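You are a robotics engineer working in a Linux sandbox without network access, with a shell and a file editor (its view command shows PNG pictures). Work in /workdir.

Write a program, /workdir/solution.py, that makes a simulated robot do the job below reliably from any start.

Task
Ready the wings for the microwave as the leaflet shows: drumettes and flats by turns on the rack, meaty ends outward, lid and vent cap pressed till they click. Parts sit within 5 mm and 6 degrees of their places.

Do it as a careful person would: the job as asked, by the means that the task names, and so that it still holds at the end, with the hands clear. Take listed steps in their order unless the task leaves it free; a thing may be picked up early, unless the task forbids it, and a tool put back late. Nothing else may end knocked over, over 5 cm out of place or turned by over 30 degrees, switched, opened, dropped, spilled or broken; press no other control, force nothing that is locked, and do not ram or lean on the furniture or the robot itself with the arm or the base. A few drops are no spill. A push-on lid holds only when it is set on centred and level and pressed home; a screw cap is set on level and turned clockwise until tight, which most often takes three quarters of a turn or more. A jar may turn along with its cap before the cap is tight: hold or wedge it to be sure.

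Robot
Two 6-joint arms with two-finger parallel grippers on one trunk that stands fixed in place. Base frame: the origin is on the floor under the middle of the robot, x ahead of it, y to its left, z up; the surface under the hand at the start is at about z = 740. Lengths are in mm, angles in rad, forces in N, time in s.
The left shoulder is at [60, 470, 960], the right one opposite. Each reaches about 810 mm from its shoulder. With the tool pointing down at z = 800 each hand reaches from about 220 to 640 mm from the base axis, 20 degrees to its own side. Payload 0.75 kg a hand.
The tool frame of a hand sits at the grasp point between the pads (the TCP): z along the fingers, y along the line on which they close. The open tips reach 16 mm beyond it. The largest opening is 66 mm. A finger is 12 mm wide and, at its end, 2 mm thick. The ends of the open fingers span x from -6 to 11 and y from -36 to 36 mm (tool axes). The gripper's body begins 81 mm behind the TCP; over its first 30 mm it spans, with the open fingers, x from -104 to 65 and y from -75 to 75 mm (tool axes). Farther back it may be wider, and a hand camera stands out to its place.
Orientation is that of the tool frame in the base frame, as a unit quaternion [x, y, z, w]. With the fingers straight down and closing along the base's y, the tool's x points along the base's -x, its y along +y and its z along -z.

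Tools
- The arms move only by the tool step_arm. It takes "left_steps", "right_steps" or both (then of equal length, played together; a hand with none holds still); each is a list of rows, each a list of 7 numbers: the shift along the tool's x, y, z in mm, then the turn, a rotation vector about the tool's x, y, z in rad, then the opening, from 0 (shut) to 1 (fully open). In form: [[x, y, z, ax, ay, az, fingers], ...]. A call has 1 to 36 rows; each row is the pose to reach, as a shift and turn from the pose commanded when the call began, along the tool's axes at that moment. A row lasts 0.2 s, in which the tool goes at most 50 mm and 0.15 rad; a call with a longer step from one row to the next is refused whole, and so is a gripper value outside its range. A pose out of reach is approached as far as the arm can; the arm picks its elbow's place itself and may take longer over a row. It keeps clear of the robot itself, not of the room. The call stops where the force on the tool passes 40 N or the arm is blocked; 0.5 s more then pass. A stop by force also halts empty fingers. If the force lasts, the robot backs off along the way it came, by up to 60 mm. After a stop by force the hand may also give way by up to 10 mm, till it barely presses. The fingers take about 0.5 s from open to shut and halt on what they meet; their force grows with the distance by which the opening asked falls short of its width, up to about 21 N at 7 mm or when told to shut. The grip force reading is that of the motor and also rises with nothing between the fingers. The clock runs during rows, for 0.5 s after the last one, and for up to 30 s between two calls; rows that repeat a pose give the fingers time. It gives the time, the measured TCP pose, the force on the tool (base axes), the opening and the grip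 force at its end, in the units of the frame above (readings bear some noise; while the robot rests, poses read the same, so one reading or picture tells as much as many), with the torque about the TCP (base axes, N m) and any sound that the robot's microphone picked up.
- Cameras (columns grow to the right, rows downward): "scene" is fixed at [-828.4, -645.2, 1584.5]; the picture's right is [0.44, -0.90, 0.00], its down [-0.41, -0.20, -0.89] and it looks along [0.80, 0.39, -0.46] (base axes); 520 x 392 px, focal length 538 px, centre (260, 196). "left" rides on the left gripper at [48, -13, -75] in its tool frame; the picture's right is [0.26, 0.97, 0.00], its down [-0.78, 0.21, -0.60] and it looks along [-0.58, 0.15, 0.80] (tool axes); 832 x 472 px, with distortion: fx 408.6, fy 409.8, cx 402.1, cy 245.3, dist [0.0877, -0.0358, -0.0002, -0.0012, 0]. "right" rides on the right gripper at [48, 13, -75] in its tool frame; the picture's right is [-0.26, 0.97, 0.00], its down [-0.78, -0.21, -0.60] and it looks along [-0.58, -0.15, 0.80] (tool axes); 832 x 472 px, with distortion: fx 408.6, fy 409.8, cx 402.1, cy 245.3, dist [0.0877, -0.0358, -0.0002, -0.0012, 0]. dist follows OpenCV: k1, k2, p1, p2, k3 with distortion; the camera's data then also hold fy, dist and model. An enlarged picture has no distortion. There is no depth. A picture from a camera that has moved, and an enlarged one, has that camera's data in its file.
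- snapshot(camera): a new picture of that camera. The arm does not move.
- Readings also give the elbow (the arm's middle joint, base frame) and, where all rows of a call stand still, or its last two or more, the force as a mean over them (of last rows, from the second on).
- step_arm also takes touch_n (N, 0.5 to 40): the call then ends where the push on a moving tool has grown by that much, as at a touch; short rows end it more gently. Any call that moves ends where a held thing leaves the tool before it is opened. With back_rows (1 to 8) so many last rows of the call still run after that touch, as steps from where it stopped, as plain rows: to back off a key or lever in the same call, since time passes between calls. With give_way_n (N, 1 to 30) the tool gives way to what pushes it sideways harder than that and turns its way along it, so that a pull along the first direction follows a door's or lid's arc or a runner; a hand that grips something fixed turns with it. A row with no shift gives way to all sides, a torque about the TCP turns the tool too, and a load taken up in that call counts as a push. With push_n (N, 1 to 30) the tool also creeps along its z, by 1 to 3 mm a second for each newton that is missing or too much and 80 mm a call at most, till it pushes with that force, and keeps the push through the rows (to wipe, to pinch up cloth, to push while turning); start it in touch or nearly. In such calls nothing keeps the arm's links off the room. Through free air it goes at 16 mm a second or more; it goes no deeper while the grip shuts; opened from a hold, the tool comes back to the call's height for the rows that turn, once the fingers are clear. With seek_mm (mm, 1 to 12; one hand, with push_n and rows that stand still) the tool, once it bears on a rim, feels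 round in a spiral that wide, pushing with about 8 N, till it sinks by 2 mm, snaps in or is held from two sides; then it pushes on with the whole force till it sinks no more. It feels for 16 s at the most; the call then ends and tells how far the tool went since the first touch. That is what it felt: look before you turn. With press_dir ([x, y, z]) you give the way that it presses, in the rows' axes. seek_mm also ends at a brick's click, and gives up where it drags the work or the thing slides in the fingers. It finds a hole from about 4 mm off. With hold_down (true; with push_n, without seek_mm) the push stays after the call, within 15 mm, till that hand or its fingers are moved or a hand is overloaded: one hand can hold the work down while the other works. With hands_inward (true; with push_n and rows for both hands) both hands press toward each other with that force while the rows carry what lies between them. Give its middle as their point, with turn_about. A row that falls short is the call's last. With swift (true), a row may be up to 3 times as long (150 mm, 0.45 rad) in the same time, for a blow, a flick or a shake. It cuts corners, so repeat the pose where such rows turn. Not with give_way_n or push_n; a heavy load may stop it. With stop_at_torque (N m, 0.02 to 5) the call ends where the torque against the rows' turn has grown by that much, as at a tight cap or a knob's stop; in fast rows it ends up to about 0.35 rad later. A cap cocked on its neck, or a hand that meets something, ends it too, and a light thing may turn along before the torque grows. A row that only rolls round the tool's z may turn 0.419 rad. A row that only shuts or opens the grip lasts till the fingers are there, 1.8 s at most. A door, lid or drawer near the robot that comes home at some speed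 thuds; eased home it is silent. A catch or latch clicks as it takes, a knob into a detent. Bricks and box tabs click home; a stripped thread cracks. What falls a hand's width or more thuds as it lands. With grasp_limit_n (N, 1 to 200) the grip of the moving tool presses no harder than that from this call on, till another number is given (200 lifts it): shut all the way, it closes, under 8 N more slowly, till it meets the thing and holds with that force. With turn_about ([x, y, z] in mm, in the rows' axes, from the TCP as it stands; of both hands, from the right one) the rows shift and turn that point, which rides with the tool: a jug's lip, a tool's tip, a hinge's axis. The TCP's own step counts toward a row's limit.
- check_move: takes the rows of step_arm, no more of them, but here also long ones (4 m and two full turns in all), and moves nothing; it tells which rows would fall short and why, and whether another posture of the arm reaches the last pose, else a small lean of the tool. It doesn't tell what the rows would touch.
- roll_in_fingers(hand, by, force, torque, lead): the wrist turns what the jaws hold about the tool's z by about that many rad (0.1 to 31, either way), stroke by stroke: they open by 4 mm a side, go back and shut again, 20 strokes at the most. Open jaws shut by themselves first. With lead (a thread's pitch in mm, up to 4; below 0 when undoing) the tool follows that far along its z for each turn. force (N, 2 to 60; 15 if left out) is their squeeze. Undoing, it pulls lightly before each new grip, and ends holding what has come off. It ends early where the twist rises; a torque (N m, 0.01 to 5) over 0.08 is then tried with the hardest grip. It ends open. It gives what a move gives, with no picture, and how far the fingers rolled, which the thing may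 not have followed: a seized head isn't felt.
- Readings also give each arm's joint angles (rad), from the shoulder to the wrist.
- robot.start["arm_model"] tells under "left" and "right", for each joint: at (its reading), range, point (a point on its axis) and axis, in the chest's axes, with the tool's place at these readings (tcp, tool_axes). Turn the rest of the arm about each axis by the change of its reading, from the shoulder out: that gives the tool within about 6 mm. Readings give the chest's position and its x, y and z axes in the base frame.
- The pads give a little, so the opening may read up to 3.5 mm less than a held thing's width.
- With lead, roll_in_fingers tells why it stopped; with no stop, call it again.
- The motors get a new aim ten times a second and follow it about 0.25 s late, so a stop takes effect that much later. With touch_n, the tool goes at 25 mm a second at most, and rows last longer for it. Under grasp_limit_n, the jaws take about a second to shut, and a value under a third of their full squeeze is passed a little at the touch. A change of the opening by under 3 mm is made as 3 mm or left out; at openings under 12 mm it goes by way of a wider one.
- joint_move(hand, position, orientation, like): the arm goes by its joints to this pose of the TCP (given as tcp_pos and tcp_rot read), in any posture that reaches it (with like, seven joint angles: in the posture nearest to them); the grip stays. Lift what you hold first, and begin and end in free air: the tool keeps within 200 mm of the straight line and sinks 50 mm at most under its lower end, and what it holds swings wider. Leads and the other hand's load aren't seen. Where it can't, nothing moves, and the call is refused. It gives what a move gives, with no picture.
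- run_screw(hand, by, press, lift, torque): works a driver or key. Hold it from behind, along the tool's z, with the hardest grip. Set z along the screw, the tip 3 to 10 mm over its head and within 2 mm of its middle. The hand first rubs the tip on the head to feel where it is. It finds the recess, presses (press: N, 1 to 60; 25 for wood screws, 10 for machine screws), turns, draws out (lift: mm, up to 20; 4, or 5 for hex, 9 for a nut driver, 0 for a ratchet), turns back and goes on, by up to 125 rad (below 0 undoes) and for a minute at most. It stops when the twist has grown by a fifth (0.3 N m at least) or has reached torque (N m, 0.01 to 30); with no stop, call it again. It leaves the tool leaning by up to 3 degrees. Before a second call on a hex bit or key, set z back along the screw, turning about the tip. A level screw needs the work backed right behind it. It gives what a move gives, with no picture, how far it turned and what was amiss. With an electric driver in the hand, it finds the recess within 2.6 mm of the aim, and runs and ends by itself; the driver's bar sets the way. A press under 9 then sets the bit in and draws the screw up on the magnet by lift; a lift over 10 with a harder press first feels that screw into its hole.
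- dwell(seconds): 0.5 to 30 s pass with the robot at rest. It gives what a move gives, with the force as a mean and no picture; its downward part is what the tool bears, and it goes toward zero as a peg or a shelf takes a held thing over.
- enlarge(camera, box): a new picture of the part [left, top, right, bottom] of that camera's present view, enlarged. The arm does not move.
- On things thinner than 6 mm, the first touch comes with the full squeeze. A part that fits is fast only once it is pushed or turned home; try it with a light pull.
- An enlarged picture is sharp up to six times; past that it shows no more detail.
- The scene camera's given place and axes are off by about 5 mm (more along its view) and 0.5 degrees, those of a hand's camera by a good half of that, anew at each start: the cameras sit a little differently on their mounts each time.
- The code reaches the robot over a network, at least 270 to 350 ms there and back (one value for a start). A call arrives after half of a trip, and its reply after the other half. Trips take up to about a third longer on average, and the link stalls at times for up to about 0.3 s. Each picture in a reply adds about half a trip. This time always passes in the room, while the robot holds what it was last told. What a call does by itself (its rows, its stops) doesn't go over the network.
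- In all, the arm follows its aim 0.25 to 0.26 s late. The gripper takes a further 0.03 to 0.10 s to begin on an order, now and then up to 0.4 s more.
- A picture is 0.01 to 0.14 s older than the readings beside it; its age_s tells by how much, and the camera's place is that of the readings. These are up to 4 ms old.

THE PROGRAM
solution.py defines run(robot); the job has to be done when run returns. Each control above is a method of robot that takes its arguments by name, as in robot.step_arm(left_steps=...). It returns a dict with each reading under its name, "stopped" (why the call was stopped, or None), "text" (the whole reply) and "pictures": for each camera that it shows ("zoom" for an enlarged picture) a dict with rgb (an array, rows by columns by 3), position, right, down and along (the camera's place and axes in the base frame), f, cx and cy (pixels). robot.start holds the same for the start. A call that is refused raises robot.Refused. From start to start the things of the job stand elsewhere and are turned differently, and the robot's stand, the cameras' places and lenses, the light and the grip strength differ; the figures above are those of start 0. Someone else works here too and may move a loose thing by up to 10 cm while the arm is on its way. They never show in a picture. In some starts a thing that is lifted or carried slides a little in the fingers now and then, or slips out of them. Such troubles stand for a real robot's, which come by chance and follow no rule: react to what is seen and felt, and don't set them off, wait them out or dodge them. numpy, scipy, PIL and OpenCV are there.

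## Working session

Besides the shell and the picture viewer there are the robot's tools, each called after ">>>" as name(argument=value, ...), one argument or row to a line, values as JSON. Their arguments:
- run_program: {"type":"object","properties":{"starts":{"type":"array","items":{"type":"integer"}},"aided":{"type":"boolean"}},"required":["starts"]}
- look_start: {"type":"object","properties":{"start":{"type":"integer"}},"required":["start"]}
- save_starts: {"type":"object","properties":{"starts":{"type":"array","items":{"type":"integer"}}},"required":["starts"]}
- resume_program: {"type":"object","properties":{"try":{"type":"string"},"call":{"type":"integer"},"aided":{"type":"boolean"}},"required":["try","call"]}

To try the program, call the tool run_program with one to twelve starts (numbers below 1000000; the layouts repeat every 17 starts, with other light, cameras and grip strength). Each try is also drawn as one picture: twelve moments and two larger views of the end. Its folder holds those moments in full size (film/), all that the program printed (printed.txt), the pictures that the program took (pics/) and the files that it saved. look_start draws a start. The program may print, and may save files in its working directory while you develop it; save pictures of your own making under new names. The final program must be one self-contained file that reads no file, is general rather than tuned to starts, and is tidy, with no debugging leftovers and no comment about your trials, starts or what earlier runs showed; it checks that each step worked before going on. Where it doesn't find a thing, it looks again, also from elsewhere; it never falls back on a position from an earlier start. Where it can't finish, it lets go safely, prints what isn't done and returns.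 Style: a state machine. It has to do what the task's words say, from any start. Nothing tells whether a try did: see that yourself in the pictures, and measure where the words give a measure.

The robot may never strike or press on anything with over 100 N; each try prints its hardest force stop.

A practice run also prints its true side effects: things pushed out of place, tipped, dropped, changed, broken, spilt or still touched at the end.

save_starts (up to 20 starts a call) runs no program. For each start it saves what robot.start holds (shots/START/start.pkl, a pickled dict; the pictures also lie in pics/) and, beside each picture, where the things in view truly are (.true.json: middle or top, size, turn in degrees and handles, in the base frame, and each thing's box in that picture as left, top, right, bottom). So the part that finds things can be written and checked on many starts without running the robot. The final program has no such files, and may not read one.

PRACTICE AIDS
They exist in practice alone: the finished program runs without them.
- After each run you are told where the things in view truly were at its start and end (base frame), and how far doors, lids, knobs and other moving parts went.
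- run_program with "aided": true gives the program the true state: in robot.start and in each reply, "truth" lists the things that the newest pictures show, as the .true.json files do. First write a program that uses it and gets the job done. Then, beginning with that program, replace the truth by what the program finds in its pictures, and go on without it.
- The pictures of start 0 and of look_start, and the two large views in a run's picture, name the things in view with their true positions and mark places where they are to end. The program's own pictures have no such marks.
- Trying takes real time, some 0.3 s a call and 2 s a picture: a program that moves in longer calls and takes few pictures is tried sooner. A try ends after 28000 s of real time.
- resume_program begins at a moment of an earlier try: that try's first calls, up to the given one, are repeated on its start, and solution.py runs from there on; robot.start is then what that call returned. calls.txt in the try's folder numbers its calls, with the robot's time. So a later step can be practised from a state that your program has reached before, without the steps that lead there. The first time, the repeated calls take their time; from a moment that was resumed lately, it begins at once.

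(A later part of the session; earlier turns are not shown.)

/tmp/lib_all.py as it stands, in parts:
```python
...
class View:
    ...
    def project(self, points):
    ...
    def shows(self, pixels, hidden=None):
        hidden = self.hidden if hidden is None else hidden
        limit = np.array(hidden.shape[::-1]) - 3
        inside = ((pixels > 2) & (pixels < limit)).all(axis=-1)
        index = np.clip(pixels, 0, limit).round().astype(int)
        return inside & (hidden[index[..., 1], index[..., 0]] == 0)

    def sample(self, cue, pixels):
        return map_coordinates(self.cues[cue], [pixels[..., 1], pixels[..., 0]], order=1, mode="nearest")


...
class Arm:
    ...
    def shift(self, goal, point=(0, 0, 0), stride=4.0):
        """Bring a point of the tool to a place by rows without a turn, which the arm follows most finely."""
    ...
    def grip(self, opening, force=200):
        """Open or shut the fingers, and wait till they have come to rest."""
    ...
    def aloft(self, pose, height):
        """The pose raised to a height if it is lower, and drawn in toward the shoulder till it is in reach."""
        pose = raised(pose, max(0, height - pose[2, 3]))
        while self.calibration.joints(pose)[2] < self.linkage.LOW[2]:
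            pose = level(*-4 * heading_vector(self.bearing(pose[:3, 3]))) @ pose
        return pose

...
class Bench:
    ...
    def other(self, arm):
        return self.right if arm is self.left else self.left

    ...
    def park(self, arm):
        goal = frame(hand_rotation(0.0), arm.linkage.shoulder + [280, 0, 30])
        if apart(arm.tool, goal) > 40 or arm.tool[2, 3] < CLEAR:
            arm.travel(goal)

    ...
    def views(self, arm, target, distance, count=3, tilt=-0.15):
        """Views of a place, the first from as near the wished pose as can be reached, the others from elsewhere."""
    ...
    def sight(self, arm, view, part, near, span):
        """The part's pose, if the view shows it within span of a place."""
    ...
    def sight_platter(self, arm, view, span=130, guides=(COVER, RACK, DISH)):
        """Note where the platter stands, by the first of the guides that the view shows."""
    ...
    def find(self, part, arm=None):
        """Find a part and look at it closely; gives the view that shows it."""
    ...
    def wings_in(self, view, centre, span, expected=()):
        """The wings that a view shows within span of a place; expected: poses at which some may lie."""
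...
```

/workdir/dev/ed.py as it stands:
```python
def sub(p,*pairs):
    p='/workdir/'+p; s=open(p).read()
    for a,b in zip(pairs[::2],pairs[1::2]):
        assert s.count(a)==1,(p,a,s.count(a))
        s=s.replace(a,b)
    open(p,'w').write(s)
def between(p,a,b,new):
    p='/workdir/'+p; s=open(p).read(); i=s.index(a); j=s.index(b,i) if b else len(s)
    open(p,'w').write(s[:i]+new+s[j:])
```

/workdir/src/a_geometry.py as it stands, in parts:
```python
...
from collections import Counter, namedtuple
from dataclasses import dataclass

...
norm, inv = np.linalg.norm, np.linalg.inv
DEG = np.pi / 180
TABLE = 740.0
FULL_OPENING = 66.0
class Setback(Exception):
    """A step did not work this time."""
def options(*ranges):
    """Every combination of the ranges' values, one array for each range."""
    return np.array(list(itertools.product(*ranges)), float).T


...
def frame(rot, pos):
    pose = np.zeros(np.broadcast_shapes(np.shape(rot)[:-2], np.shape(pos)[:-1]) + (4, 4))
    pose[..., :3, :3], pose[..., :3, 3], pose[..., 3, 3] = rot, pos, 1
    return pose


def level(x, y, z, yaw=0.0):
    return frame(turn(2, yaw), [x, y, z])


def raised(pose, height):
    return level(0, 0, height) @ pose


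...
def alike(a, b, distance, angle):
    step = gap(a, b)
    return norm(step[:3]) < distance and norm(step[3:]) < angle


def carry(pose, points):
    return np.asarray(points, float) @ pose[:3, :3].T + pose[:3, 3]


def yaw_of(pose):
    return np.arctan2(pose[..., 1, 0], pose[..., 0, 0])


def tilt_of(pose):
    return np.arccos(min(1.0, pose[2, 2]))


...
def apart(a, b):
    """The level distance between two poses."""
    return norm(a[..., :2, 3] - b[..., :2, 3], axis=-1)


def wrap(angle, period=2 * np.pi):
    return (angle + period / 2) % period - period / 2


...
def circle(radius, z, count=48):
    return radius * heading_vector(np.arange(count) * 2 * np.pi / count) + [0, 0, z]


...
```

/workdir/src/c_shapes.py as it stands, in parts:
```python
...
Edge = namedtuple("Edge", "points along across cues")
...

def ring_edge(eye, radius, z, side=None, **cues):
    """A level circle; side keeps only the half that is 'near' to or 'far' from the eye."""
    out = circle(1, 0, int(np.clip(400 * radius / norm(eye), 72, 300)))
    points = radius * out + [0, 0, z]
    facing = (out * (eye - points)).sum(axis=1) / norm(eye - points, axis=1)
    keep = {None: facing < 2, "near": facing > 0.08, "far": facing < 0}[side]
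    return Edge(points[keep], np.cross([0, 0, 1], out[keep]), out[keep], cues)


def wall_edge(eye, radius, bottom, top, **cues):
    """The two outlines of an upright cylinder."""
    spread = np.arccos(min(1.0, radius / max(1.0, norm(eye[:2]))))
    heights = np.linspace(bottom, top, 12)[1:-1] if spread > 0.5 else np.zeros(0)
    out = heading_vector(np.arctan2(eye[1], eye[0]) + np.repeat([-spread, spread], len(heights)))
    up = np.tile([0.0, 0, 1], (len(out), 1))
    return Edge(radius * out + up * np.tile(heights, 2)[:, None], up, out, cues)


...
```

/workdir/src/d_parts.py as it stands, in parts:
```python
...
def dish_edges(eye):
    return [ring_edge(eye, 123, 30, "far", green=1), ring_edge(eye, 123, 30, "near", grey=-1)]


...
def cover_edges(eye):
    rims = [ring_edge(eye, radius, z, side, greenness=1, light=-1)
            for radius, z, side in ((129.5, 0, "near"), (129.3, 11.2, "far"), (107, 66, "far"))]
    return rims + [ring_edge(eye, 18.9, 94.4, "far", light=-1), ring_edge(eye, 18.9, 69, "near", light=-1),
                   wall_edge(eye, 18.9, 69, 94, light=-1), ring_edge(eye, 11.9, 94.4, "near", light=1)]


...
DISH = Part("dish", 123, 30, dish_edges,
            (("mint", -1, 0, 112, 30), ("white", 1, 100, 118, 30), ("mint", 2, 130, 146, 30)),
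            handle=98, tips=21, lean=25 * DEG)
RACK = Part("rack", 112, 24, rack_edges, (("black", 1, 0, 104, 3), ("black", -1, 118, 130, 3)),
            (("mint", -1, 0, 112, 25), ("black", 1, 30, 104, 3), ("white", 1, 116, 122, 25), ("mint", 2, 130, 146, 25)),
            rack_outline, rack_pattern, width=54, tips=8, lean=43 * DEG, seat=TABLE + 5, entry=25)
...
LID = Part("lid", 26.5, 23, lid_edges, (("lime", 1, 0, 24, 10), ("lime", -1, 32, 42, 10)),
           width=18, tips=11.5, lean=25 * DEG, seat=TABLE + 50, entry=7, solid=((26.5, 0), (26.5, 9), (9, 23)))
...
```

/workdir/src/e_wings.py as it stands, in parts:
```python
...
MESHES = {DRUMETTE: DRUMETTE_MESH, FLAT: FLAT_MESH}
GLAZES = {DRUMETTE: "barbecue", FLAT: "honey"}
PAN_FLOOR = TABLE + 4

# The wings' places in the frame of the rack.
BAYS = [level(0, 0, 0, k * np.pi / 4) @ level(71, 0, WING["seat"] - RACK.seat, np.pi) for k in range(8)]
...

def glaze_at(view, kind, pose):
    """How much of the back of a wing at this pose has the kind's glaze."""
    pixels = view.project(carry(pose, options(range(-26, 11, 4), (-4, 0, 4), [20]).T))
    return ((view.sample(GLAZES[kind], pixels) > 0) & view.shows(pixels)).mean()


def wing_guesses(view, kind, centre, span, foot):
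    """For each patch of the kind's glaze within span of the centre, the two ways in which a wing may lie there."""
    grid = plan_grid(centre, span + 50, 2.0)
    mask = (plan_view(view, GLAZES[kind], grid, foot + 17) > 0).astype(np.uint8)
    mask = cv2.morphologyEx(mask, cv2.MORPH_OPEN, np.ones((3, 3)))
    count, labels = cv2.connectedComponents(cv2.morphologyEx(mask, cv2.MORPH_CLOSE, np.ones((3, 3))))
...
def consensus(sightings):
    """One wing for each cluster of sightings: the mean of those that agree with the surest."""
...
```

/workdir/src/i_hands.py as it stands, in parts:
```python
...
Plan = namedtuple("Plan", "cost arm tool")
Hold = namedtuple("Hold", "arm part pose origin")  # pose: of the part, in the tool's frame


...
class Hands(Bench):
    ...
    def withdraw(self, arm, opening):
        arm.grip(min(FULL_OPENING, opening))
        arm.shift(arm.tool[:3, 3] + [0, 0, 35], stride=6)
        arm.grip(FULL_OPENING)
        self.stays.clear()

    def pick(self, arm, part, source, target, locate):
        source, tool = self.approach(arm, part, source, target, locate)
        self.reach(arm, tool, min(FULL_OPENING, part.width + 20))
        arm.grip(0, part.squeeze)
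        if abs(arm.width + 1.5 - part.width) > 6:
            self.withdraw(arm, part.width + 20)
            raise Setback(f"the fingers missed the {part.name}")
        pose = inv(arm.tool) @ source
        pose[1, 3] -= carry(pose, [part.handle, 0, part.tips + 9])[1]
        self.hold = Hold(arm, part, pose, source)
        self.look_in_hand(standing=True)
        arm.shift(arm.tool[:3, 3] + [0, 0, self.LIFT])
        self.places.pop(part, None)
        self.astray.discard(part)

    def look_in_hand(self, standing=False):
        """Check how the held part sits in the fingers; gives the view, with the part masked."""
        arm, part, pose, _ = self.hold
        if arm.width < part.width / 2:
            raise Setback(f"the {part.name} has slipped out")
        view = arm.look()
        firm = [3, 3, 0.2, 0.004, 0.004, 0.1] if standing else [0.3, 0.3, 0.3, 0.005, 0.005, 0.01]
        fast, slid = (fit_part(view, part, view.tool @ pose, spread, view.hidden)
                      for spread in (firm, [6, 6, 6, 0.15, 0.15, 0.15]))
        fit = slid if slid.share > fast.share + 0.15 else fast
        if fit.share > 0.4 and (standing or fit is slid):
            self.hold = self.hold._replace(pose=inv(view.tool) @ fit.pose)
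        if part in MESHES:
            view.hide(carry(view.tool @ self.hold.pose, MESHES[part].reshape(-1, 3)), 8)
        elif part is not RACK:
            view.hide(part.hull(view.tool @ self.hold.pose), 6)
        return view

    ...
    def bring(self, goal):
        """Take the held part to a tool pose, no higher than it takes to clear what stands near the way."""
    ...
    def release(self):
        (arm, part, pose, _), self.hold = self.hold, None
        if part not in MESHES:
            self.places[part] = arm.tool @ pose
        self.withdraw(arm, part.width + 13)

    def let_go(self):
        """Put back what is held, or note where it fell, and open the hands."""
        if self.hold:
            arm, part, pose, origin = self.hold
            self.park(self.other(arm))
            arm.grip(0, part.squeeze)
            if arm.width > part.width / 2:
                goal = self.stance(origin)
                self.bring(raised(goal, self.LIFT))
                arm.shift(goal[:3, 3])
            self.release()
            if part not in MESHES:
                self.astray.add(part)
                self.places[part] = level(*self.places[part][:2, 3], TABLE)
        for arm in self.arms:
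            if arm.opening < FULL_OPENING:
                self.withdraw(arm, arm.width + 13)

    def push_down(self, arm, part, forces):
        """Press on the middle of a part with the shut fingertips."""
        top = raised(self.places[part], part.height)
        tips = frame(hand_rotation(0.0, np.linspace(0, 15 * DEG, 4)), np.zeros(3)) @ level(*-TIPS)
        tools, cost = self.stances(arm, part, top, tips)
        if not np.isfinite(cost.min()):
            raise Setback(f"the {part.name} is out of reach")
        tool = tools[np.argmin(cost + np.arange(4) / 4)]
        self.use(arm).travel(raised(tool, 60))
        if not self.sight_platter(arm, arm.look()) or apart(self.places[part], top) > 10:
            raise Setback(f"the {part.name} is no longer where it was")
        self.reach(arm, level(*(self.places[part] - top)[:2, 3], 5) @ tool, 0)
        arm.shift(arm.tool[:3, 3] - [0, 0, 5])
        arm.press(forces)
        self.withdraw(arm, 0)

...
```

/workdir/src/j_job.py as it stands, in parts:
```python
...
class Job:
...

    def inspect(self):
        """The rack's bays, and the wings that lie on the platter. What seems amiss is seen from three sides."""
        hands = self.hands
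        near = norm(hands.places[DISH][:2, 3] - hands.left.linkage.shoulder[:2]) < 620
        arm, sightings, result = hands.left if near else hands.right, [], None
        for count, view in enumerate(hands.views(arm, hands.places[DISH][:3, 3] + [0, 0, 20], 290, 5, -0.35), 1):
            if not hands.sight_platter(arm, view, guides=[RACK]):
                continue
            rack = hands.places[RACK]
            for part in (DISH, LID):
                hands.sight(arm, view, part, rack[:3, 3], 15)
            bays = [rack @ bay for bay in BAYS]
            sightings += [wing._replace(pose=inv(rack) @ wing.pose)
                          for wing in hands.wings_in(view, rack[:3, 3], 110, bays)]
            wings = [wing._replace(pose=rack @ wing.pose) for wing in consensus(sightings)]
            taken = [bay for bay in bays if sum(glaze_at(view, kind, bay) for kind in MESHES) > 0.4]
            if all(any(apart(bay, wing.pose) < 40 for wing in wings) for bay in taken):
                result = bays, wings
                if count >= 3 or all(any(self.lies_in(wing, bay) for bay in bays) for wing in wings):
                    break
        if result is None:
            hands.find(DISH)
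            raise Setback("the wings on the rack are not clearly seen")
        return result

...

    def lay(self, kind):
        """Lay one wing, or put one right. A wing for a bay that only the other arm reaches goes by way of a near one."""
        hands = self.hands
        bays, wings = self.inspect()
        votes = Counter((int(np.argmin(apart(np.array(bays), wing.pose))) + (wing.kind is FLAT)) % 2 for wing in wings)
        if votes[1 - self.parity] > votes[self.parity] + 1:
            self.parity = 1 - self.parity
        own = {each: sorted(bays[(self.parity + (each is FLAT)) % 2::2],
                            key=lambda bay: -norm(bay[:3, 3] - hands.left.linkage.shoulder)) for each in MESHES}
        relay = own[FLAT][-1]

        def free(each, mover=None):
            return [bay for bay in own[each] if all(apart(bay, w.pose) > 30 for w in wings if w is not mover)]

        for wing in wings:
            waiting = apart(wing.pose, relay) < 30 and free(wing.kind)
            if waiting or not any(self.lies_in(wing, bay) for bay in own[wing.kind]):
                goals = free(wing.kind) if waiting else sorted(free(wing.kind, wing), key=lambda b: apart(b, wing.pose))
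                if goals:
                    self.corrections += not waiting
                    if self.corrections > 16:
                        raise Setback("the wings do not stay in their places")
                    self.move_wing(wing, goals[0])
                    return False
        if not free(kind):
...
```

View /tmp/a.png

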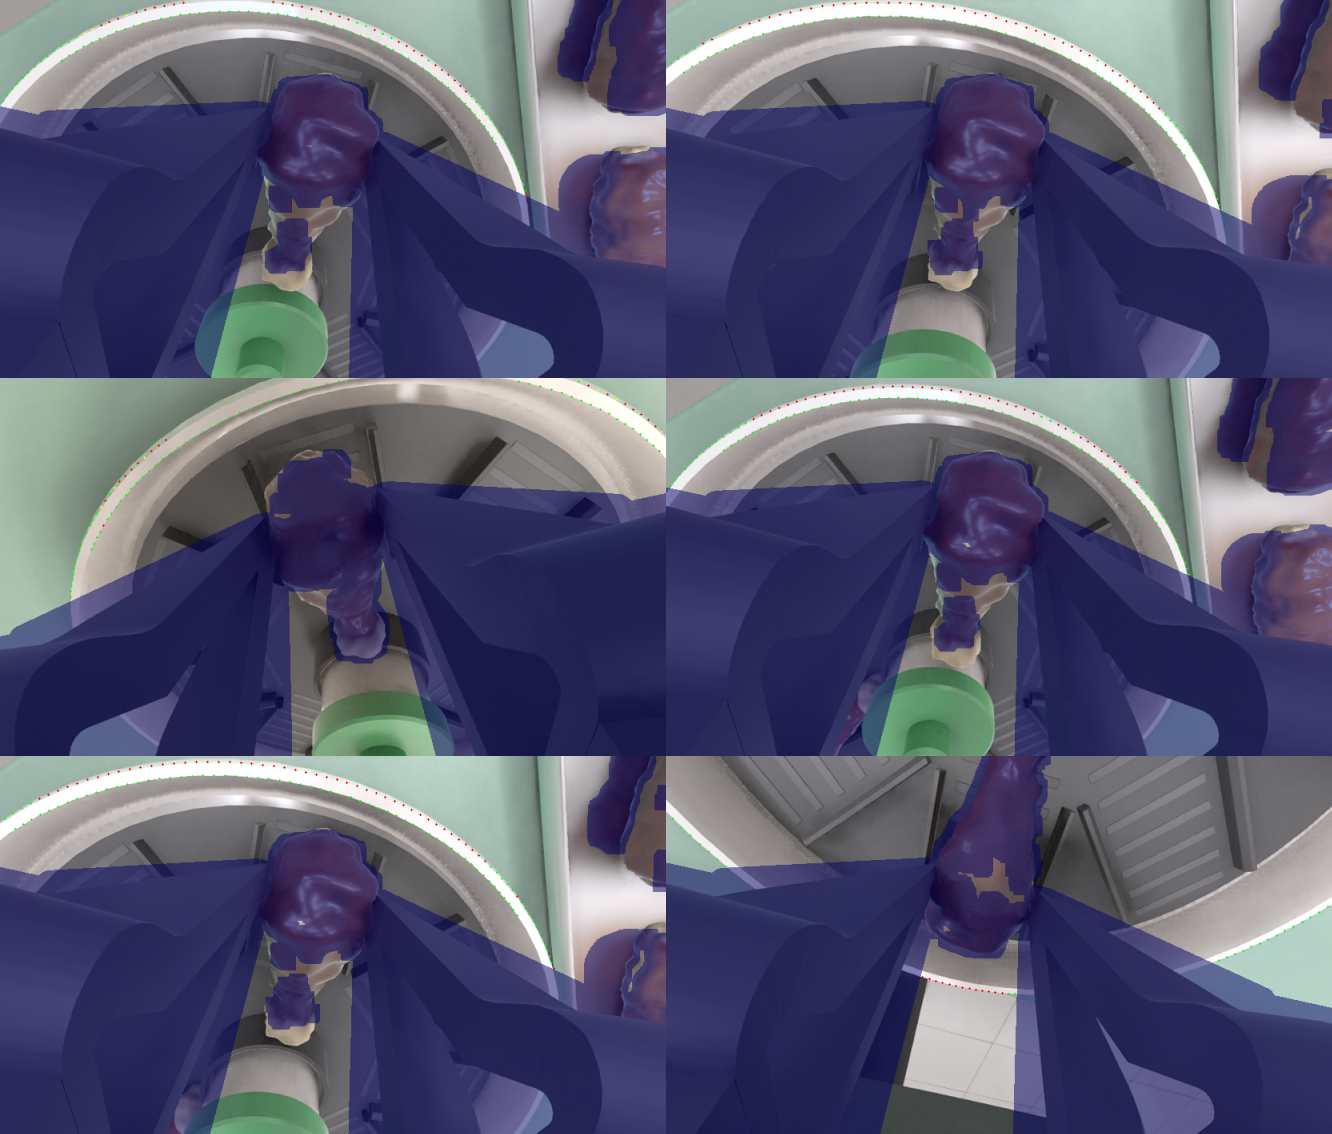

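```bash
cd /workdir && cat > /tmp/ed1.py <<'E'
exec(open('/workdir/dev/ed.py').read())
between('src/c_shapes.py','def ring_edge(','def wall_edge(','''# Stretches of a ring, by how much its outside faces the eye there.
WHOLE, NEAR, FAR = (-1, 1), (0.08, 1), (-1, 0)


def ring_edge(eye, radius, z, stretch=WHOLE, **cues):
    """A stretch of a level circle."""
    out = circle(1, 0, int(np.clip(400 * radius / norm(eye), 72, 300)))
    points = radius * out + [0, 0, z]
    facing = (out * (eye - points)).sum(axis=1) / norm(eye - points, axis=1)
    keep = (facing > stretch[0]) & (facing < stretch[1])
    return Edge(points[keep], np.cross([0, 0, 1], out[keep]), out[keep], cues)


''')
s=open('src/d_parts.py').read()
s=s.replace('''[ring_edge(eye, 123, 30, "far", green=1), ring_edge(eye, 123, 30, "near", grey=-1)]''','''[ring_edge(eye, 123, 30, (-1, -0.12), green=1), ring_edge(eye, 120, 30, (-0.12, 1), grey=1)]''')
s=s.replace('"far"','FAR').replace('"near"','NEAR').replace('radius, z, side, greenness','radius, z, stretch, greenness').replace('for radius, z, side in ((129.5','for radius, z, stretch in ((129.5')
open('src/d_parts.py','w').write(s)

sub('src/e_wings.py','''def glaze_at(view, kind, pose):
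    """How much of the back of a wing at this pose has the kind's glaze."""
    pixels = view.project(carry(pose, options(range(-26, 11, 4), (-4, 0, 4), [20]).T))
    return ((view.sample(GLAZES[kind], pixels) > 0) & view.shows(pixels)).mean()
''','''def glaze_at(view, kind, pose):
    """How much of the back of a wing at this pose is seen to have the kind's glaze."""
    pixels = view.project(carry(pose, BACK))
    return ((view.sample(GLAZES[kind], pixels) > 0) & view.shows(pixels)).mean()


def seen_empty(view, bay):
    """Whether a bay is in plain view with no wing in it."""
    shown = view.shows(view.project(carry(bay, BACK))).mean()
    return shown > 0.65 and sum(glaze_at(view, kind, bay) for kind in MESHES) < 0.15
''','''PAN_FLOOR = TABLE + 4
''','''BACK = options(range(-26, 11, 4), (-4, 0, 4), [20]).T  # points on the meat of either kind
PAN_FLOOR = TABLE + 4
''')

sub('src/i_hands.py','''Hold = namedtuple("Hold", "arm part pose origin")  # pose: of the part, in the tool's frame
''','''# pose: of the part in the tool's frame; origin: where the part was taken; taken_at: the tool's pose in that frame.
Hold = namedtuple("Hold", "arm part pose origin taken_at")
''','''        self.hold = Hold(arm, part, pose, source)
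''','''        self.hold = Hold(arm, part, pose, source, inv(pose))
''','''        arm, part, pose, _ = self.hold
        if arm.width < part.width / 2:''','''        arm, part, pose, _, taken_at = self.hold
        if arm.width < part.width / 2:''','''            self.hold = self.hold._replace(pose=inv(view.tool) @ fit.pose)
''','''            self.hold = self.hold._replace(pose=inv(view.tool) @ fit.pose)
        slip = taken_at @ self.hold.pose
        if norm(slip[:3, 3]) > 12 or tilt_of(slip) > 20 * DEG:
            raise Setback(f"the {part.name} has slid too far in the fingers")
''','''        arm, part, pose, _ = self.hold
        (tool,)''','''        arm, part, pose = self.hold[:3]
        (tool,)''','''        arm, part, pose, _ = self.hold
        if alike(''','''        arm, part, pose = self.hold[:3]
        if alike(''','''(arm, part, pose, _), self.hold = self.hold, None''','''(arm, part, pose), self.hold = self.hold[:3], None''')
between('src/i_hands.py','    def let_go(self):','    def push_down(','''    def put_back(self):
        """Carry the held part, if it is still in the fingers, back to where it was taken."""
        arm, part, pose, origin, taken_at = self.hold
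        self.park(self.other(arm))
        arm.grip(0, part.squeeze)
        if arm.width > part.width / 2:
            goal = origin @ taken_at
            foot = goal @ pose
            goal = raised(goal, max(-3, origin[2, 3] - foot[2, 3] + 0.6 * part.radius * np.sin(tilt_of(foot))))
            self.bring(arm.aloft(raised(goal, self.LIFT), 0))
            arm.shift(goal[:3, 3])

    def let_go(self):
        """Put back what is held, or note where it fell, and open the hands."""
        if self.hold:
            part = self.hold.part
            for _ in range(3):
                with suppress(Setback):
                    self.put_back()
                    break
            self.release()
            if part not in MESHES:
                self.astray.add(part)
                self.places[part] = level(*self.places[part][:2, 3], TABLE)
        for arm in self.arms:
            if arm.opening < FULL_OPENING:
                self.withdraw(arm, arm.width + 13)

''')
sub('src/a_geometry.py','from dataclasses import dataclass','from contextlib import suppress\nfrom dataclasses import dataclass')

between('src/j_job.py','    def inspect(self):','    def lay(self, kind):','''    def inspect(self, kind):
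        """The rack's bays and the wings on the platter. Every bay must be seen, and what seems amiss from three sides."""
        hands = self.hands
        near = norm(hands.places[DISH][:2, 3] - hands.left.linkage.shoulder[:2]) < 620
        arm, sightings, result = hands.left if near else hands.right, [], None
        empty = np.zeros(len(BAYS), bool)
        for count, view in enumerate(hands.views(arm, hands.places[DISH][:3, 3] + [0, 0, 20], 320, 6, -0.35), 1):
            if not hands.sight_platter(arm, view, guides=[RACK]):
                continue
            rack = hands.places[RACK]
            for part in (DISH, LID):
                hands.sight(arm, view, part, rack[:3, 3], 15)
            bays = [rack @ bay for bay in BAYS]
            sightings += [wing._replace(pose=inv(rack) @ wing.pose)
                          for wing in hands.wings_in(view, rack[:3, 3], 110, bays)]
            wings = [wing._replace(pose=rack @ wing.pose) for wing in consensus(sightings)]
            empty |= [seen_empty(view, bay) for bay in bays]
            if all(empty | [any(apart(bay, wing.pose) < 40 for wing in wings) for bay in bays]):
                result = bays, wings
                if count >= 3 or all(any(self.lies_in(wing, bay, kind) for bay in bays) for wing in wings):
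                    break
        if result is None:
            hands.find(DISH)
            raise Setback("the wings on the rack are not clearly seen")
        return result

    def lies_in(self, wing, bay, kind):
        """Whether a wing may stay as it lies. The limits are tightest for the kind that is being laid."""
        slack = 1.0 if wing.kind is kind and self.corrections < 4 else 1.3
        return apart(wing.pose, bay) < 3.3 * slack and abs(wrap(yaw_of(wing.pose) - yaw_of(bay))) < 4 * DEG * slack

''')
sub('src/j_job.py','bays, wings = self.inspect()','bays, wings = self.inspect(kind)','self.lies_in(wing, bay) for bay in own','self.lies_in(wing, bay, kind) for bay in own')
E
python3 /tmp/ed1.py && grep -n '"near"\|"far"' src/*.py; dev/mk.sh z1.py; cat dev/ed.py
```

```text
1638 solution.py
def sub(p,*pairs):
    p='/workdir/'+p; s=open(p).read()
    for a,b in zip(pairs[::2],pairs[1::2]):
        assert s.count(a)==1,(p,a,s.count(a))
        s=s.replace(a,b)
    open(p,'w').write(s)
def between(p,a,b,new):
    p='/workdir/'+p; s=open(p).read(); i=s.index(a); j=s.index(b,i) if b else len(s)
    open(p,'w').write(s[:i]+new+s[j:])
```

>>> run_program(
  starts=[14,19,20,21,22,23],
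  aided=true,
)

```text
start 14: the program ran to its end; ended at 1946 s after 923 calls; force stops 0; side effects: none; picture: runs/022_start14/film.png
truly, at the start (base frame, mm): round baking dish middle [525.0, -129.0, 755.0], turned -73.0 degrees; crisping rack middle [694.0, 221.0, 752.0], turned -71.0 degrees; barbecue drumette middle [365.0, 302.0, 762.0], turned 8.0 degrees; honey wing flat middle [462.0, 245.0, 760.0], turned 1.0 degrees; barbecue drumette middle [377.0, 111.0, 762.0], turned -178.0 degrees; honey wing flat middle [466.0, 181.0, 760.0], turned 6.0 degrees; barbecue drumette middle [368.0, 239.0, 762.0], turned -173.0 degrees; honey wing flat middle [458.0, 309.0, 760.0], turned -1.0 degrees; barbecue drumette middle [374.0, 175.0, 762.0], turned 9.0 degrees; honey wing flat middle [472.0, 117.0, 760.0], turned 180.0 degrees; sauce pot middle [319.0, -87.0, 764.0], turned 138.0 degrees; splash cover middle [593.0, -450.0, 787.0], turned 175.0 degrees; sauce pot lid middle [347.0, -419.0, 751.0], turned -34.0 degrees; vent cap middle [405.0, -591.0, 748.0], turned 165.0 degrees; wing pan middle [418.0, 210.0, 747.0], turned -86.0 degrees
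truly, at the end (base frame, mm): round baking dish middle [413.0, -64.0, 755.0], turned -73.0 degrees; crisping rack middle [409.0, -65.0, 757.0], turned -103.0 degrees; barbecue drumette middle [339.0, -50.0, 767.0], turned -11.0 degrees; honey wing flat middle [470.0, -27.0, 765.0], turned -147.0 degrees; barbecue drumette middle [425.0, 4.0, 767.0], turned -103.0 degrees; honey wing flat middle [347.0, -103.0, 765.0], turned 33.0 degrees; barbecue drumette middle [391.0, -134.0, 767.0], turned 78.0 degrees; honey wing flat middle [448.0, -127.0, 765.0], turned 123.0 degrees; barbecue drumette middle [478.0, -82.0, 767.0], turned 168.0 degrees; honey wing flat middle [371.0, -4.0, 765.0], turned -58.0 degrees; sauce pot middle [409.0, -65.0, 773.0], turned 139.0 degrees; splash cover middle [414.0, -64.0, 809.0], turned 174.0 degrees; sauce pot lid middle [409.0, -65.0, 802.0], turned 93.0 degrees; vent cap middle [414.0, -64.0, 854.0], turned 164.0 degrees; wing pan middle [418.0, 210.0, 747.0], turned -86.0 degrees
The wings are ready for the microwave.
calls 924 looks 190 clock 1795.5 1946.3

start 19: the program ran to its end; ended at 1737 s after 771 calls; force stops 0; side effects: none; picture: runs/022_start19/film.png
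truly, at the start (base frame, mm): round baking dish middle [399.0, -95.0, 755.0], turned -180.0 degrees; crisping rack middle [627.0, 172.0, 752.0], turned -83.0 degrees; barbecue drumette middle [313.0, 295.0, 762.0], turned -2.0 degrees; honey wing flat middle [399.0, 222.0, 760.0], turned -9.0 degrees; barbecue drumette middle [292.0, 105.0, 762.0], turned 172.0 degrees; honey wing flat middle [393.0, 158.0, 760.0], turned -4.0 degrees; barbecue drumette middle [306.0, 232.0, 762.0], turned 177.0 degrees; honey wing flat middle [406.0, 286.0, 760.0], turned -11.0 degrees; barbecue drumette middle [300.0, 168.0, 762.0], turned -1.0 degrees; honey wing flat middle [387.0, 94.0, 760.0], turned 170.0 degrees; sauce pot middle [394.0, -284.0, 764.0], turned -22.0 degrees; splash cover middle [615.0, -439.0, 787.0], turned 3.0 degrees; sauce pot lid middle [418.0, -414.0, 751.0], turned 90.0 degrees; vent cap middle [363.0, -536.0, 748.0], turned -4.0 degrees; wing pan middle [350.0, 195.0, 747.0], turned -96.0 degrees
truly, at the end (base frame, mm): round baking dish middle [366.0, -82.0, 755.0], turned 180.0 degrees; crisping rack middle [369.0, -81.0, 757.0], turned -94.0 degrees; barbecue drumette middle [364.0, -154.0, 767.0], turned 86.0 degrees; honey wing flat middle [316.0, -128.0, 765.0], turned 40.0 degrees; barbecue drumette middle [372.0, -9.0, 767.0], turned -93.0 degrees; honey wing flat middle [423.0, -34.0, 765.0], turned -139.0 degrees; barbecue drumette middle [297.0, -75.0, 767.0], turned -3.0 degrees; honey wing flat middle [416.0, -135.0, 765.0], turned 132.0 degrees; barbecue drumette middle [441.0, -87.0, 767.0], turned 178.0 degrees; honey wing flat middle [321.0, -28.0, 765.0], turned -48.0 degrees; sauce pot middle [369.0, -82.0, 773.0], turned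 -23.0 degrees; splash cover middle [368.0, -81.0, 809.0], turned 3.0 degrees; sauce pot lid middle [369.0, -82.0, 802.0], turned 89.0 degrees; vent cap middle [368.0, -81.0, 854.0], turned -4.0 degrees; wing pan middle [350.0, 195.0, 747.0], turned -96.0 degrees
The wings are ready for the microwave.
calls 772 looks 171 clock 1582.8 1736.3

start 20: the program ran to its end; ended at 1389 s after 649 calls; force stops 0; side effects: none; picture: runs/022_start20/film.png
truly, at the start (base frame, mm): round baking dish middle [411.0, -75.0, 755.0], turned -83.0 degrees; crisping rack middle [614.0, 288.0, 752.0], turned -106.0 degrees; barbecue drumette middle [302.0, 386.0, 762.0], turned 4.0 degrees; honey wing flat middle [395.0, 322.0, 760.0], turned -3.0 degrees; barbecue drumette middle [300.0, 194.0, 762.0], turned 178.0 degrees; honey wing flat middle [395.0, 257.0, 760.0], turned 2.0 degrees; barbecue drumette middle [301.0, 322.0, 762.0], turned -177.0 degrees; honey wing flat middle [395.0, 386.0, 760.0], turned -5.0 degrees; barbecue drumette middle [302.0, 258.0, 762.0], turned 5.0 degrees; honey wing flat middle [395.0, 193.0, 760.0], turned 176.0 degrees; sauce pot middle [316.0, -270.0, 764.0], turned 87.0 degrees; splash cover middle [512.0, -486.0, 787.0], turned 11.0 degrees; sauce pot lid middle [418.0, -282.0, 751.0], turned 101.0 degrees; vent cap middle [285.0, -447.0, 748.0], turned 38.0 degrees; wing pan middle [348.0, 290.0, 747.0], turned -90.0 degrees
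truly, at the end (base frame, mm): round baking dish middle [366.0, 10.0, 755.0], turned -84.0 degrees; crisping rack middle [366.0, 13.0, 757.0], turned -106.0 degrees; barbecue drumette middle [297.0, 33.0, 767.0], turned -15.0 degrees; honey wing flat middle [303.0, -22.0, 765.0], turned 30.0 degrees; barbecue drumette middle [435.0, -7.0, 767.0], turned 164.0 degrees; honey wing flat middle [400.0, -49.0, 765.0], turned 121.0 degrees; barbecue drumette middle [387.0, 81.0, 767.0], turned -107.0 degrees; honey wing flat middle [428.0, 45.0, 765.0], turned -148.0 degrees; barbecue drumette middle [345.0, -56.0, 767.0], turned 74.0 degrees; honey wing flat middle [331.0, 75.0, 765.0], turned -60.0 degrees; sauce pot middle [366.0, 14.0, 773.0], turned 87.0 degrees; splash cover middle [366.0, 8.0, 809.0], turned 11.0 degrees; sauce pot lid middle [366.0, 14.0, 802.0], turned 100.0 degrees; vent cap middle [366.0, 8.0, 854.0], turned -38.0 degrees; wing pan middle [348.0, 290.0, 747.0], turned -90.0 degrees
drumettes on the rack: the left arm stopped: stopped in row 5 (left hand): the held thing left the tool; the commanded pose is now the measured one
The wings are ready for the microwave.
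calls 650 looks 141 clock 1182.2 1389.3

start 21: the program ran to its end; ended at 511 s after 227 calls; force stops 0; side effects: none; picture: runs/022_start21/film.png
truly, at the start (base frame, mm): round baking dish middle [468.0, -33.0, 755.0], turned -86.0 degrees; crisping rack middle [660.0, 337.0, 752.0], turned 174.0 degrees; barbecue drumette middle [354.0, 357.0, 762.0], turned 1.0 degrees; honey wing flat middle [444.0, 289.0, 760.0], turned -6.0 degrees; barbecue drumette middle [344.0, 166.0, 762.0], turned 175.0 degrees; honey wing flat middle [441.0, 225.0, 760.0], turned -1.0 degrees; barbecue drumette middle [350.0, 293.0, 762.0], turned -180.0 degrees; honey wing flat middle [447.0, 353.0, 760.0], turned -8.0 degrees; barbecue drumette middle [348.0, 229.0, 762.0], turned 2.0 degrees; honey wing flat middle [439.0, 161.0, 760.0], turned 173.0 degrees; sauce pot middle [314.0, -216.0, 764.0], turned 14.0 degrees; splash cover middle [531.0, -391.0, 787.0], turned -3.0 degrees; sauce pot lid middle [322.0, -349.0, 751.0], turned 33.0 degrees; vent cap middle [341.0, -454.0, 748.0], turned -87.0 degrees; wing pan middle [396.0, 259.0, 747.0], turned -93.0 degrees
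truly, at the end (base frame, mm): round baking dish middle [468.0, -33.0, 755.0], turned -86.0 degrees; crisping rack middle [660.0, 337.0, 752.0], turned 174.0 degrees; barbecue drumette middle [354.0, 357.0, 762.0], turned 1.0 degrees; honey wing flat middle [444.0, 289.0, 760.0], turned -6.0 degrees; barbecue drumette middle [344.0, 166.0, 762.0], turned 175.0 degrees; honey wing flat middle [441.0, 225.0, 760.0], turned -1.0 degrees; barbecue drumette middle [350.0, 293.0, 762.0], turned -180.0 degrees; honey wing flat middle [447.0, 353.0, 760.0], turned -8.0 degrees; barbecue drumette middle [348.0, 229.0, 762.0], turned 2.0 degrees; honey wing flat middle [439.0, 161.0, 760.0], turned 173.0 degrees; sauce pot middle [314.0, -216.0, 764.0], turned 14.0 degrees; splash cover middle [531.0, -391.0, 787.0], turned -3.0 degrees; sauce pot lid middle [322.0, -349.0, 751.0], turned 33.0 degrees; vent cap middle [341.0, -454.0, 748.0], turned -87.0 degrees; wing pan middle [396.0, 259.0, 747.0], turned -93.0 degrees
dish in reach: the dish is no longer where it was
dish in reach: the dish is no longer where it was
dish in reach: the dish is no longer where it was
dish in reach: the dish is no longer where it was
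dish in reach: the dish is no longer where it was
dish in reach: the dish is no longer where it was
dish in reach: the dish is no longer where it was
Not done: dish in reach, rack in the dish, sauce pot in the hub, lid clicked on, drumettes on the rack, flats on the rack, cover on the dish, vent cap clicked on
calls 228 looks 56 clock 510.6 493.5

start 22: the program ran to its end; ended at 946 s after 450 calls; force stops 0; side effects: none; picture: runs/022_start22/film.png
truly, at the start (base frame, mm): round baking dish middle [547.0, 30.0, 755.0], turned 74.0 degrees; crisping rack middle [708.0, 340.0, 752.0], turned -90.0 degrees; barbecue drumette middle [425.0, 435.0, 762.0], turned 4.0 degrees; honey wing flat middle [518.0, 371.0, 760.0], turned -3.0 degrees; barbecue drumette middle [424.0, 243.0, 762.0], turned 178.0 degrees; honey wing flat middle [518.0, 307.0, 760.0], turned 2.0 degrees; barbecue drumette middle [424.0, 371.0, 762.0], turned -177.0 degrees; honey wing flat middle [518.0, 435.0, 760.0], turned -5.0 degrees; barbecue drumette middle [425.0, 307.0, 762.0], turned 5.0 degrees; honey wing flat middle [519.0, 243.0, 760.0], turned 176.0 degrees; sauce pot middle [383.0, -174.0, 764.0], turned -66.0 degrees; splash cover middle [615.0, -303.0, 787.0], turned 108.0 degrees; sauce pot lid middle [380.0, -359.0, 751.0], turned -117.0 degrees; vent cap middle [364.0, -446.0, 748.0], turned 69.0 degrees; wing pan middle [471.0, 339.0, 747.0], turned -90.0 degrees
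truly, at the end (base frame, mm): round baking dish middle [453.0, -14.0, 755.0], turned 74.0 degrees; crisping rack middle [454.0, -12.0, 757.0], turned -124.0 degrees; barbecue drumette middle [425.0, 435.0, 762.0], turned 4.0 degrees; honey wing flat middle [518.0, 371.0, 760.0], turned -3.0 degrees; barbecue drumette middle [424.0, 243.0, 762.0], turned 178.0 degrees; honey wing flat middle [518.0, 307.0, 760.0], turned 2.0 degrees; barbecue drumette middle [424.0, 371.0, 762.0], turned -177.0 degrees; honey wing flat middle [518.0, 435.0, 760.0], turned -5.0 degrees; barbecue drumette middle [442.0, 59.0, 767.0], turned -80.0 degrees; honey wing flat middle [519.0, 243.0, 760.0], turned 176.0 degrees; sauce pot middle [454.0, -11.0, 773.0], turned -69.0 degrees; splash cover middle [615.0, -303.0, 787.0], turned 108.0 degrees; sauce pot lid middle [454.0, -11.0, 802.0], turned -27.0 degrees; vent cap middle [364.0, -446.0, 748.0], turned 69.0 degrees; wing pan middle [471.0, 339.0, 747.0], turned -90.0 degrees
drumettes on the rack: the drumette or its place is out of reach
drumettes on the rack: the drumette or its place is out of reach
drumettes on the rack: the drumette or its place is out of reach
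drumettes on the rack: the drumette or its place is out of reach
drumettes on the rack: the drumette or its place is out of reach
drumettes on the rack: the drumette or its place is out of reach
drumettes on the rack: the drumette or its place is out of reach
Not done: drumettes on the rack, flats on the rack, cover on the dish, vent cap clicked on
calls 451 looks 108 clock 909.5 946.0

start 23: the program ran to its end; ended at 1837 s after 862 calls; force stops 0; side effects: none; picture: runs/022_start23/film.png
truly, at the start (base frame, mm): round baking dish middle [583.0, -77.0, 755.0], turned -75.0 degrees; crisping rack middle [688.0, 242.0, 752.0], turned -73.0 degrees; barbecue drumette middle [374.0, 356.0, 762.0], turned 1.0 degrees; honey wing flat middle [464.0, 288.0, 760.0], turned -6.0 degrees; barbecue drumette middle [365.0, 165.0, 762.0], turned 175.0 degrees; honey wing flat middle [462.0, 224.0, 760.0], turned -1.0 degrees; barbecue drumette middle [370.0, 292.0, 762.0], turned -180.0 degrees; honey wing flat middle [467.0, 352.0, 760.0], turned -8.0 degrees; barbecue drumette middle [369.0, 228.0, 762.0], turned 2.0 degrees; honey wing flat middle [460.0, 160.0, 760.0], turned 173.0 degrees; sauce pot middle [332.0, -544.0, 764.0], turned -23.0 degrees; splash cover middle [582.0, -423.0, 787.0], turned 177.0 degrees; sauce pot lid middle [372.0, -129.0, 751.0], turned 31.0 degrees; vent cap middle [361.0, -443.0, 748.0], turned -80.0 degrees; wing pan middle [417.0, 258.0, 747.0], turned -93.0 degrees
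truly, at the end (base frame, mm): round baking dish middle [419.0, -17.0, 755.0], turned -77.0 degrees; crisping rack middle [421.0, -14.0, 757.0], turned -96.0 degrees; barbecue drumette middle [351.0, -5.0, 767.0], turned -6.0 degrees; honey wing flat middle [364.0, -58.0, 765.0], turned 40.0 degrees; barbecue drumette middle [411.0, -85.0, 767.0], turned 87.0 degrees; honey wing flat middle [476.0, 28.0, 765.0], turned -140.0 degrees; barbecue drumette middle [427.0, 57.0, 767.0], turned -96.0 degrees; honey wing flat middle [464.0, -67.0, 765.0], turned 129.0 degrees; barbecue drumette middle [491.0, -24.0, 767.0], turned 175.0 degrees; honey wing flat middle [376.0, 42.0, 765.0], turned -50.0 degrees; sauce pot middle [422.0, -14.0, 773.0], turned 134.0 degrees; splash cover middle [419.0, -19.0, 809.0], turned 177.0 degrees; sauce pot lid middle [422.0, -14.0, 802.0], turned 10.0 degrees; vent cap middle [419.0, -19.0, 854.0], turned 32.0 degrees; wing pan middle [417.0, 258.0, 747.0], turned -92.0 degrees
The wings are ready for the microwave.
calls 863 looks 178 clock 1688.2 1836.6
```

```bash
cd /workdir; sed -n 24,70p runs/022_start21/trace.txt | cut -c1-170; echo; grep -n "" runs/022_start22/trace.txt | sed -n '/STATE drum/,$p' | head -70 | cut -c1-170
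```

```text
70 L19   sight right cap None 0.00/0 0.00/0
73 L20   sight right lid [ 313.3 -343.7  740. ] err [-8.7  5.3  0. ] yaw 11.9 tilt 0.0/0 0.89/59
73 L20   sight right pot [ 304.4 -210.3  740. ] err [-9.6  5.7  0. ] yaw -14.0 tilt 0.0/0 0.97/139
73 L20   sight right cap [ 333.5 -448.6  740. ] err [-7.5  5.4  0. ] yaw 0.9 tilt 0.0/0 0.84/98
73 L20 STATE dish in reach cpu 6
76 L21   sight right dish [455.9 -25.1 740. ] err [-12.1   7.9   0. ] yaw -7.1 tilt 0.0/0 0.93/81
92 L25   sight left dish [489.5 -15.7 740. ] err [21.5 17.3  0. ] yaw -4.0 tilt 0.0/0 0.02/2 0.90/91
92 L25 SETBACK the dish is no longer where it was
92 L25 STATE dish in reach cpu 7
98 L26   sight right dish [455.8 -25.3 740. ] err [-12.2   7.7   0. ] yaw -4.0 tilt 0.0/0 0.04/3 0.97/75
114 L30   sight left dish [489.1 -15.8 740. ] err [21.1 17.2  0. ] yaw -4.0 tilt 0.0/0 0.03/3 0.84/86
114 L30 SETBACK the dish is no longer where it was
114 L30 STATE dish in reach cpu 7
120 L31   sight right dish [455.9 -25.4 740. ] err [-12.1   7.6   0. ] yaw -4.0 tilt 0.0/0 0.01/1 1.00/75
136 L35   sight left dish [489.1 -15.4 740. ] err [21.1 17.6  0. ] yaw -4.0 tilt 0.0/0 0.03/4 0.86/88
136 L35 SETBACK the dish is no longer where it was
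136 L35 STATE dish in reach cpu 8
142 L36   sight right dish [455.9 -25.4 740. ] err [-12.1   7.6   0. ] yaw -4.0 tilt 0.0/0 0.02/2 1.00/76
158 L40   sight left dish [489.5 -15.7 740. ] err [21.5 17.3  0. ] yaw -4.0 tilt 0.0/0 0.03/3 0.90/91
158 L40 SETBACK the dish is no longer where it was
158 L40 STATE dish in reach cpu 9
164 L41   sight right dish [456.  -25.3 740. ] err [-12.    7.7   0. ] yaw -4.0 tilt 0.0/0 0.02/2 1.00/76
180 L45   sight left dish [489.3 -15.8 740. ] err [21.3 17.2  0. ] yaw -4.0 tilt 0.0/0 0.05/5 0.89/91
180 L45 SETBACK the dish is no longer where it was
180 L45 STATE dish in reach cpu 10
186 L46   sight right dish [456.1 -25.5 740. ] err [-11.9   7.5   0. ] yaw -4.0 tilt 0.0/0 0.02/2 1.00/75
202 L50   sight left dish [489.2 -15.5 740. ] err [21.2 17.5  0. ] yaw -4.0 tilt 0.0/0 0.03/3 0.89/91
202 L50 SETBACK the dish is no longer where it was
202 L50 STATE dish in reach cpu 11
208 L51   sight right dish [455.9 -25.3 740. ] err [-12.1   7.7   0. ] yaw -4.0 tilt 0.0/0 0.02/2 1.00/77
224 L55   sight left dish [489.1 -15.5 740. ] err [21.1 17.5  0. ] yaw -4.0 tilt 0.0/0 0.01/1 0.89/91
224 L55 SETBACK the dish is no longer where it was

117:386 L93 STATE drumettes on the rack cpu 34
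118:389 L94   sight right rack [459.7 -16.3 745. ] err [ 5.7 -4.3  0. ] yaw -1.1 tilt 0.0/0 0.85/488
119:389 L94   sight right dish [458.4 -18.2 740. ] err [ 5.4 -4.2  0. ] yaw 16.9 tilt 0.0/0 0.98/85
120:389 L94   sight right lid [459.6 -15.5 790. ] err [ 5.6 -4.5  0. ] yaw -18.4 tilt 0.0/0 0.87/59
121:394 L95   wing drumette [422.9 301.1 744. ] err [-2.1 -5.9  0. ] yaw 1.4 tilt 0.0/0 sure 0.38
122:394 L95   wing drumette [423.2 238.1 744. ] err [-0.8 -4.9  0. ] yaw 1.0 tilt 0.0/0 sure 0.49
123:394 L95   wing drumette [419.6 366.1 744. ] err [-4.4 -4.9  0. ] yaw 0.7 tilt 0.0/0 sure 0.54
124:394 L95   wing flat [513.9 368.3 744. ] err [-4.1 -2.7  0. ] yaw 1.1 tilt 0.0/0 sure 0.19
125:394 L95   wing flat [512.2 432.2 744. ] err [-5.8 -2.8  0. ] yaw 1.5 tilt 0.0/0 sure 0.25
126:394 L95   wing flat [515.7 304.3 744. ] err [-2.3 -2.7  0. ] yaw 1.3 tilt 0.0/0 sure 0.33
127:394 L95   wing flat [517.7 240.1 744. ] err [-1.3 -2.9  0. ] yaw 0.7 tilt 0.0/0 sure 0.21
128:398 L96   wing drumette [423.  300.9 744. ] err [-2.  -6.1  0. ] yaw 1.2 tilt 0.0/0 sure 0.48
129:398 L96 approach left drumette tool [409. 299. 771.] lean 0 q [-0.41  0.67  1.76 -0.08  0.71 -0.53]
130:403 L96  reached [ 0.49  0.32  0.1  -0.18 -0.06 -0.13]
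131:406 L97   held drumette [-13.7   0.7  27.1] [422.7 302.1 743.9] err [-2.3 -5.9 -0.1] yaw 1.1 tilt 0.0/0 0.71/36 0.77/41 w 33.3
132:411 L98   held drumette [-13.7   0.7  27.1] [447.6  54.2 784. ] err [ 5.6 -3.8  0. ] yaw 0.5 tilt 0.2/0 0.75/39 0.79/42 w 33.3
133:411 L98   sight left dish [459.  -17.4 740. ] err [ 6.  -3.4  0. ] yaw 16.9 tilt 0.0/0 0.90/77
134:413 L99   held drumette [-13.7   0.7  27.1] [446.2  56.8 760.9] err [ 5.2 -4.2 -0.1] yaw 0.7 tilt 0.4/0 0.75/38 0.73/38 w 33.3
135:413 L99   sight left dish [458.7 -17.1 740. ] err [ 5.7 -3.1  0. ] yaw 16.9 tilt 0.0/0 0.92/66
136:421 L100   held drumette [-13.7   0.7  27.1] [447.6  55.  749.4] err [ 5.6 -4.   0.4] yaw 0.4 tilt 0.5/1 0.75/40 0.74/40 w 33.3
137:421 L100  lowered True [-0.18  0.2   0.38  0.24  0.46  0.56] q [-0.77  1.11  0.88 -0.08  1.17  0.57] F [-9.7, 8.0, 1.6]
138:424 L100 MOVED drumette corrections 0
139:424 L100 STATE drumettes on the rack cpu 38
140:430 L101   sight right rack [459.5 -16.4 745. ] err [ 5.5 -4.4  0. ] yaw -1.1 tilt 0.0/0 0.85/439
141:430 L101   sight right dish [458.3 -18.3 740. ] err [ 5.3 -4.3  0. ] yaw 16.9 tilt 0.0/0 0.97/85
142:430 L101   sight right lid [459.4 -15.6 790. ] err [ 5.4 -4.6  0. ] yaw -18.4 tilt 0.0/0 0.96/65
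143:430 L101   wing drumette [448.2  53.7 749. ] err [ 6.2 -5.3  0. ] yaw -1.2 tilt 0.0/0 sure 0.47
144:430 L101 SETBACK the drumette or its place is out of reach
145:430 L101 STATE drumettes on the rack cpu 39
146:433 L102   sight right rack [459.7 -16.  745. ] err [ 5.7 -4.   0. ] yaw -1.1 tilt 0.0/0 0.85/439
147:433 L102   sight right dish [458.4 -18.  740. ] err [ 5.4 -4.   0. ] yaw 16.9 tilt 0.0/0 0.93/81
148:433 L102   sight right lid [459.6 -15.3 790. ] err [ 5.6 -4.3  0. ] yaw -18.4 tilt 0.0/0 0.90/61
149:433 L102   wing drumette [448.3  54.4 749. ] err [ 6.3 -4.6  0. ] yaw -1.4 tilt 0.0/0 sure 0.37
150:433 L102 SETBACK the drumette or its place is out of reach
151:433 L102 STATE drumettes on the rack cpu 40
152:436 L103   sight right rack [459.6 -16.  745. ] err [ 5.6 -4.   0. ] yaw -1.1 tilt 0.0/0 0.86/446
153:436 L103   sight right dish [458.3 -18.  740. ] err [ 5.3 -4.   0. ] yaw 16.9 tilt 0.0/0 0.93/82
154:436 L103   sight right lid [459.5 -15.3 790. ] err [ 5.5 -4.3  0. ] yaw -18.4 tilt 0.0/0 0.96/65
155:436 L103   wing drumette [448.3  54.5 749. ] err [ 6.3 -4.5  0. ] yaw -1.7 tilt 0.0/0 sure 0.54
156:436 L103 SETBACK the drumette or its place is out of reach
157:436 L103 STATE drumettes on the rack cpu 41
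158:439 L104   sight right rack [459.6 -15.9 745. ] err [ 5.6 -3.9  0. ] yaw -1.1 tilt 0.0/0 0.87/448
159:439 L104   sight right dish [458.3 -17.9 740. ] err [ 5.3 -3.9  0. ] yaw 16.9 tilt 0.0/0 0.94/84
160:439 L104   sight right lid [459.5 -15.3 790. ] err [ 5.5 -4.3  0. ] yaw -18.4 tilt 0.0/0 0.91/62
161:439 L104   wing drumette [448.3  53.9 749. ] err [ 6.3 -5.1  0. ] yaw -1.0 tilt 0.0/0 sure 0.45
162:439 L104 SETBACK the drumette or its place is out of reach
163:439 L104 STATE drumettes on the rack cpu 42
164:442 L105   sight right rack [459.5 -16.  745. ] err [ 5.5 -4.   0. ] yaw -1.1 tilt 0.0/0 0.84/431
165:442 L105   sight right dish [458.2 -18.  740. ] err [ 5.2 -4.   0. ] yaw 16.9 tilt 0.0/0 0.95/84
166:442 L105   sight right lid [459.4 -15.3 790. ] err [ 5.4 -4.3  0. ] yaw -18.4 tilt 0.0/0 0.93/63
167:442 L105   wing drumette [448.3  54.3 749. ] err [ 6.3 -4.7  0. ] yaw -1.5 tilt 0.0/0 sure 0.39
168:442 L105 SETBACK the drumette or its place is out of reach
169:442 L105 STATE drumettes on the rack cpu 44
170:445 L106   sight right rack [459.4 -15.9 745. ] err [ 5.4 -3.9  0. ] yaw -1.1 tilt 0.0/0 0.87/448
171:445 L106   sight right dish [458.1 -18.  740. ] err [ 5.1 -4.   0. ] yaw 16.9 tilt 0.0/0 0.94/82
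172:445 L106   sight right lid [459.3 -15.3 790. ] err [ 5.3 -4.3  0. ] yaw -18.4 tilt 0.0/0 0.91/62
173:445 L106   wing drumette [447.7  54.1 749. ] err [ 5.7 -4.9  0. ] yaw -1.3 tilt 0.0/0 sure 0.39
174:445 L106 SETBACK the drumette or its place is out of reach
175:445 L106 STATE drumettes on the rack cpu 45
176:448 L107   sight right rack [459.4 -15.9 745. ] err [ 5.4 -3.9  0. ] yaw -1.1 tilt 0.0/0 0.84/432
177:448 L107   sight right dish [458.1 -17.9 740. ] err [ 5.1 -3.9  0. ] yaw 16.9 tilt 0.0/0 0.99/85
178:448 L107   sight right lid [459.2 -15.3 790. ] err [ 5.2 -4.3  0. ] yaw -18.4 tilt 0.0/0 0.87/59
179:448 L107   wing drumette [448.   54.3 749. ] err [ 6.  -4.7  0. ] yaw -1.7 tilt 0.0/0 sure 0.56
180:448 L107 SETBACK the drumette or its place is out of reach
```

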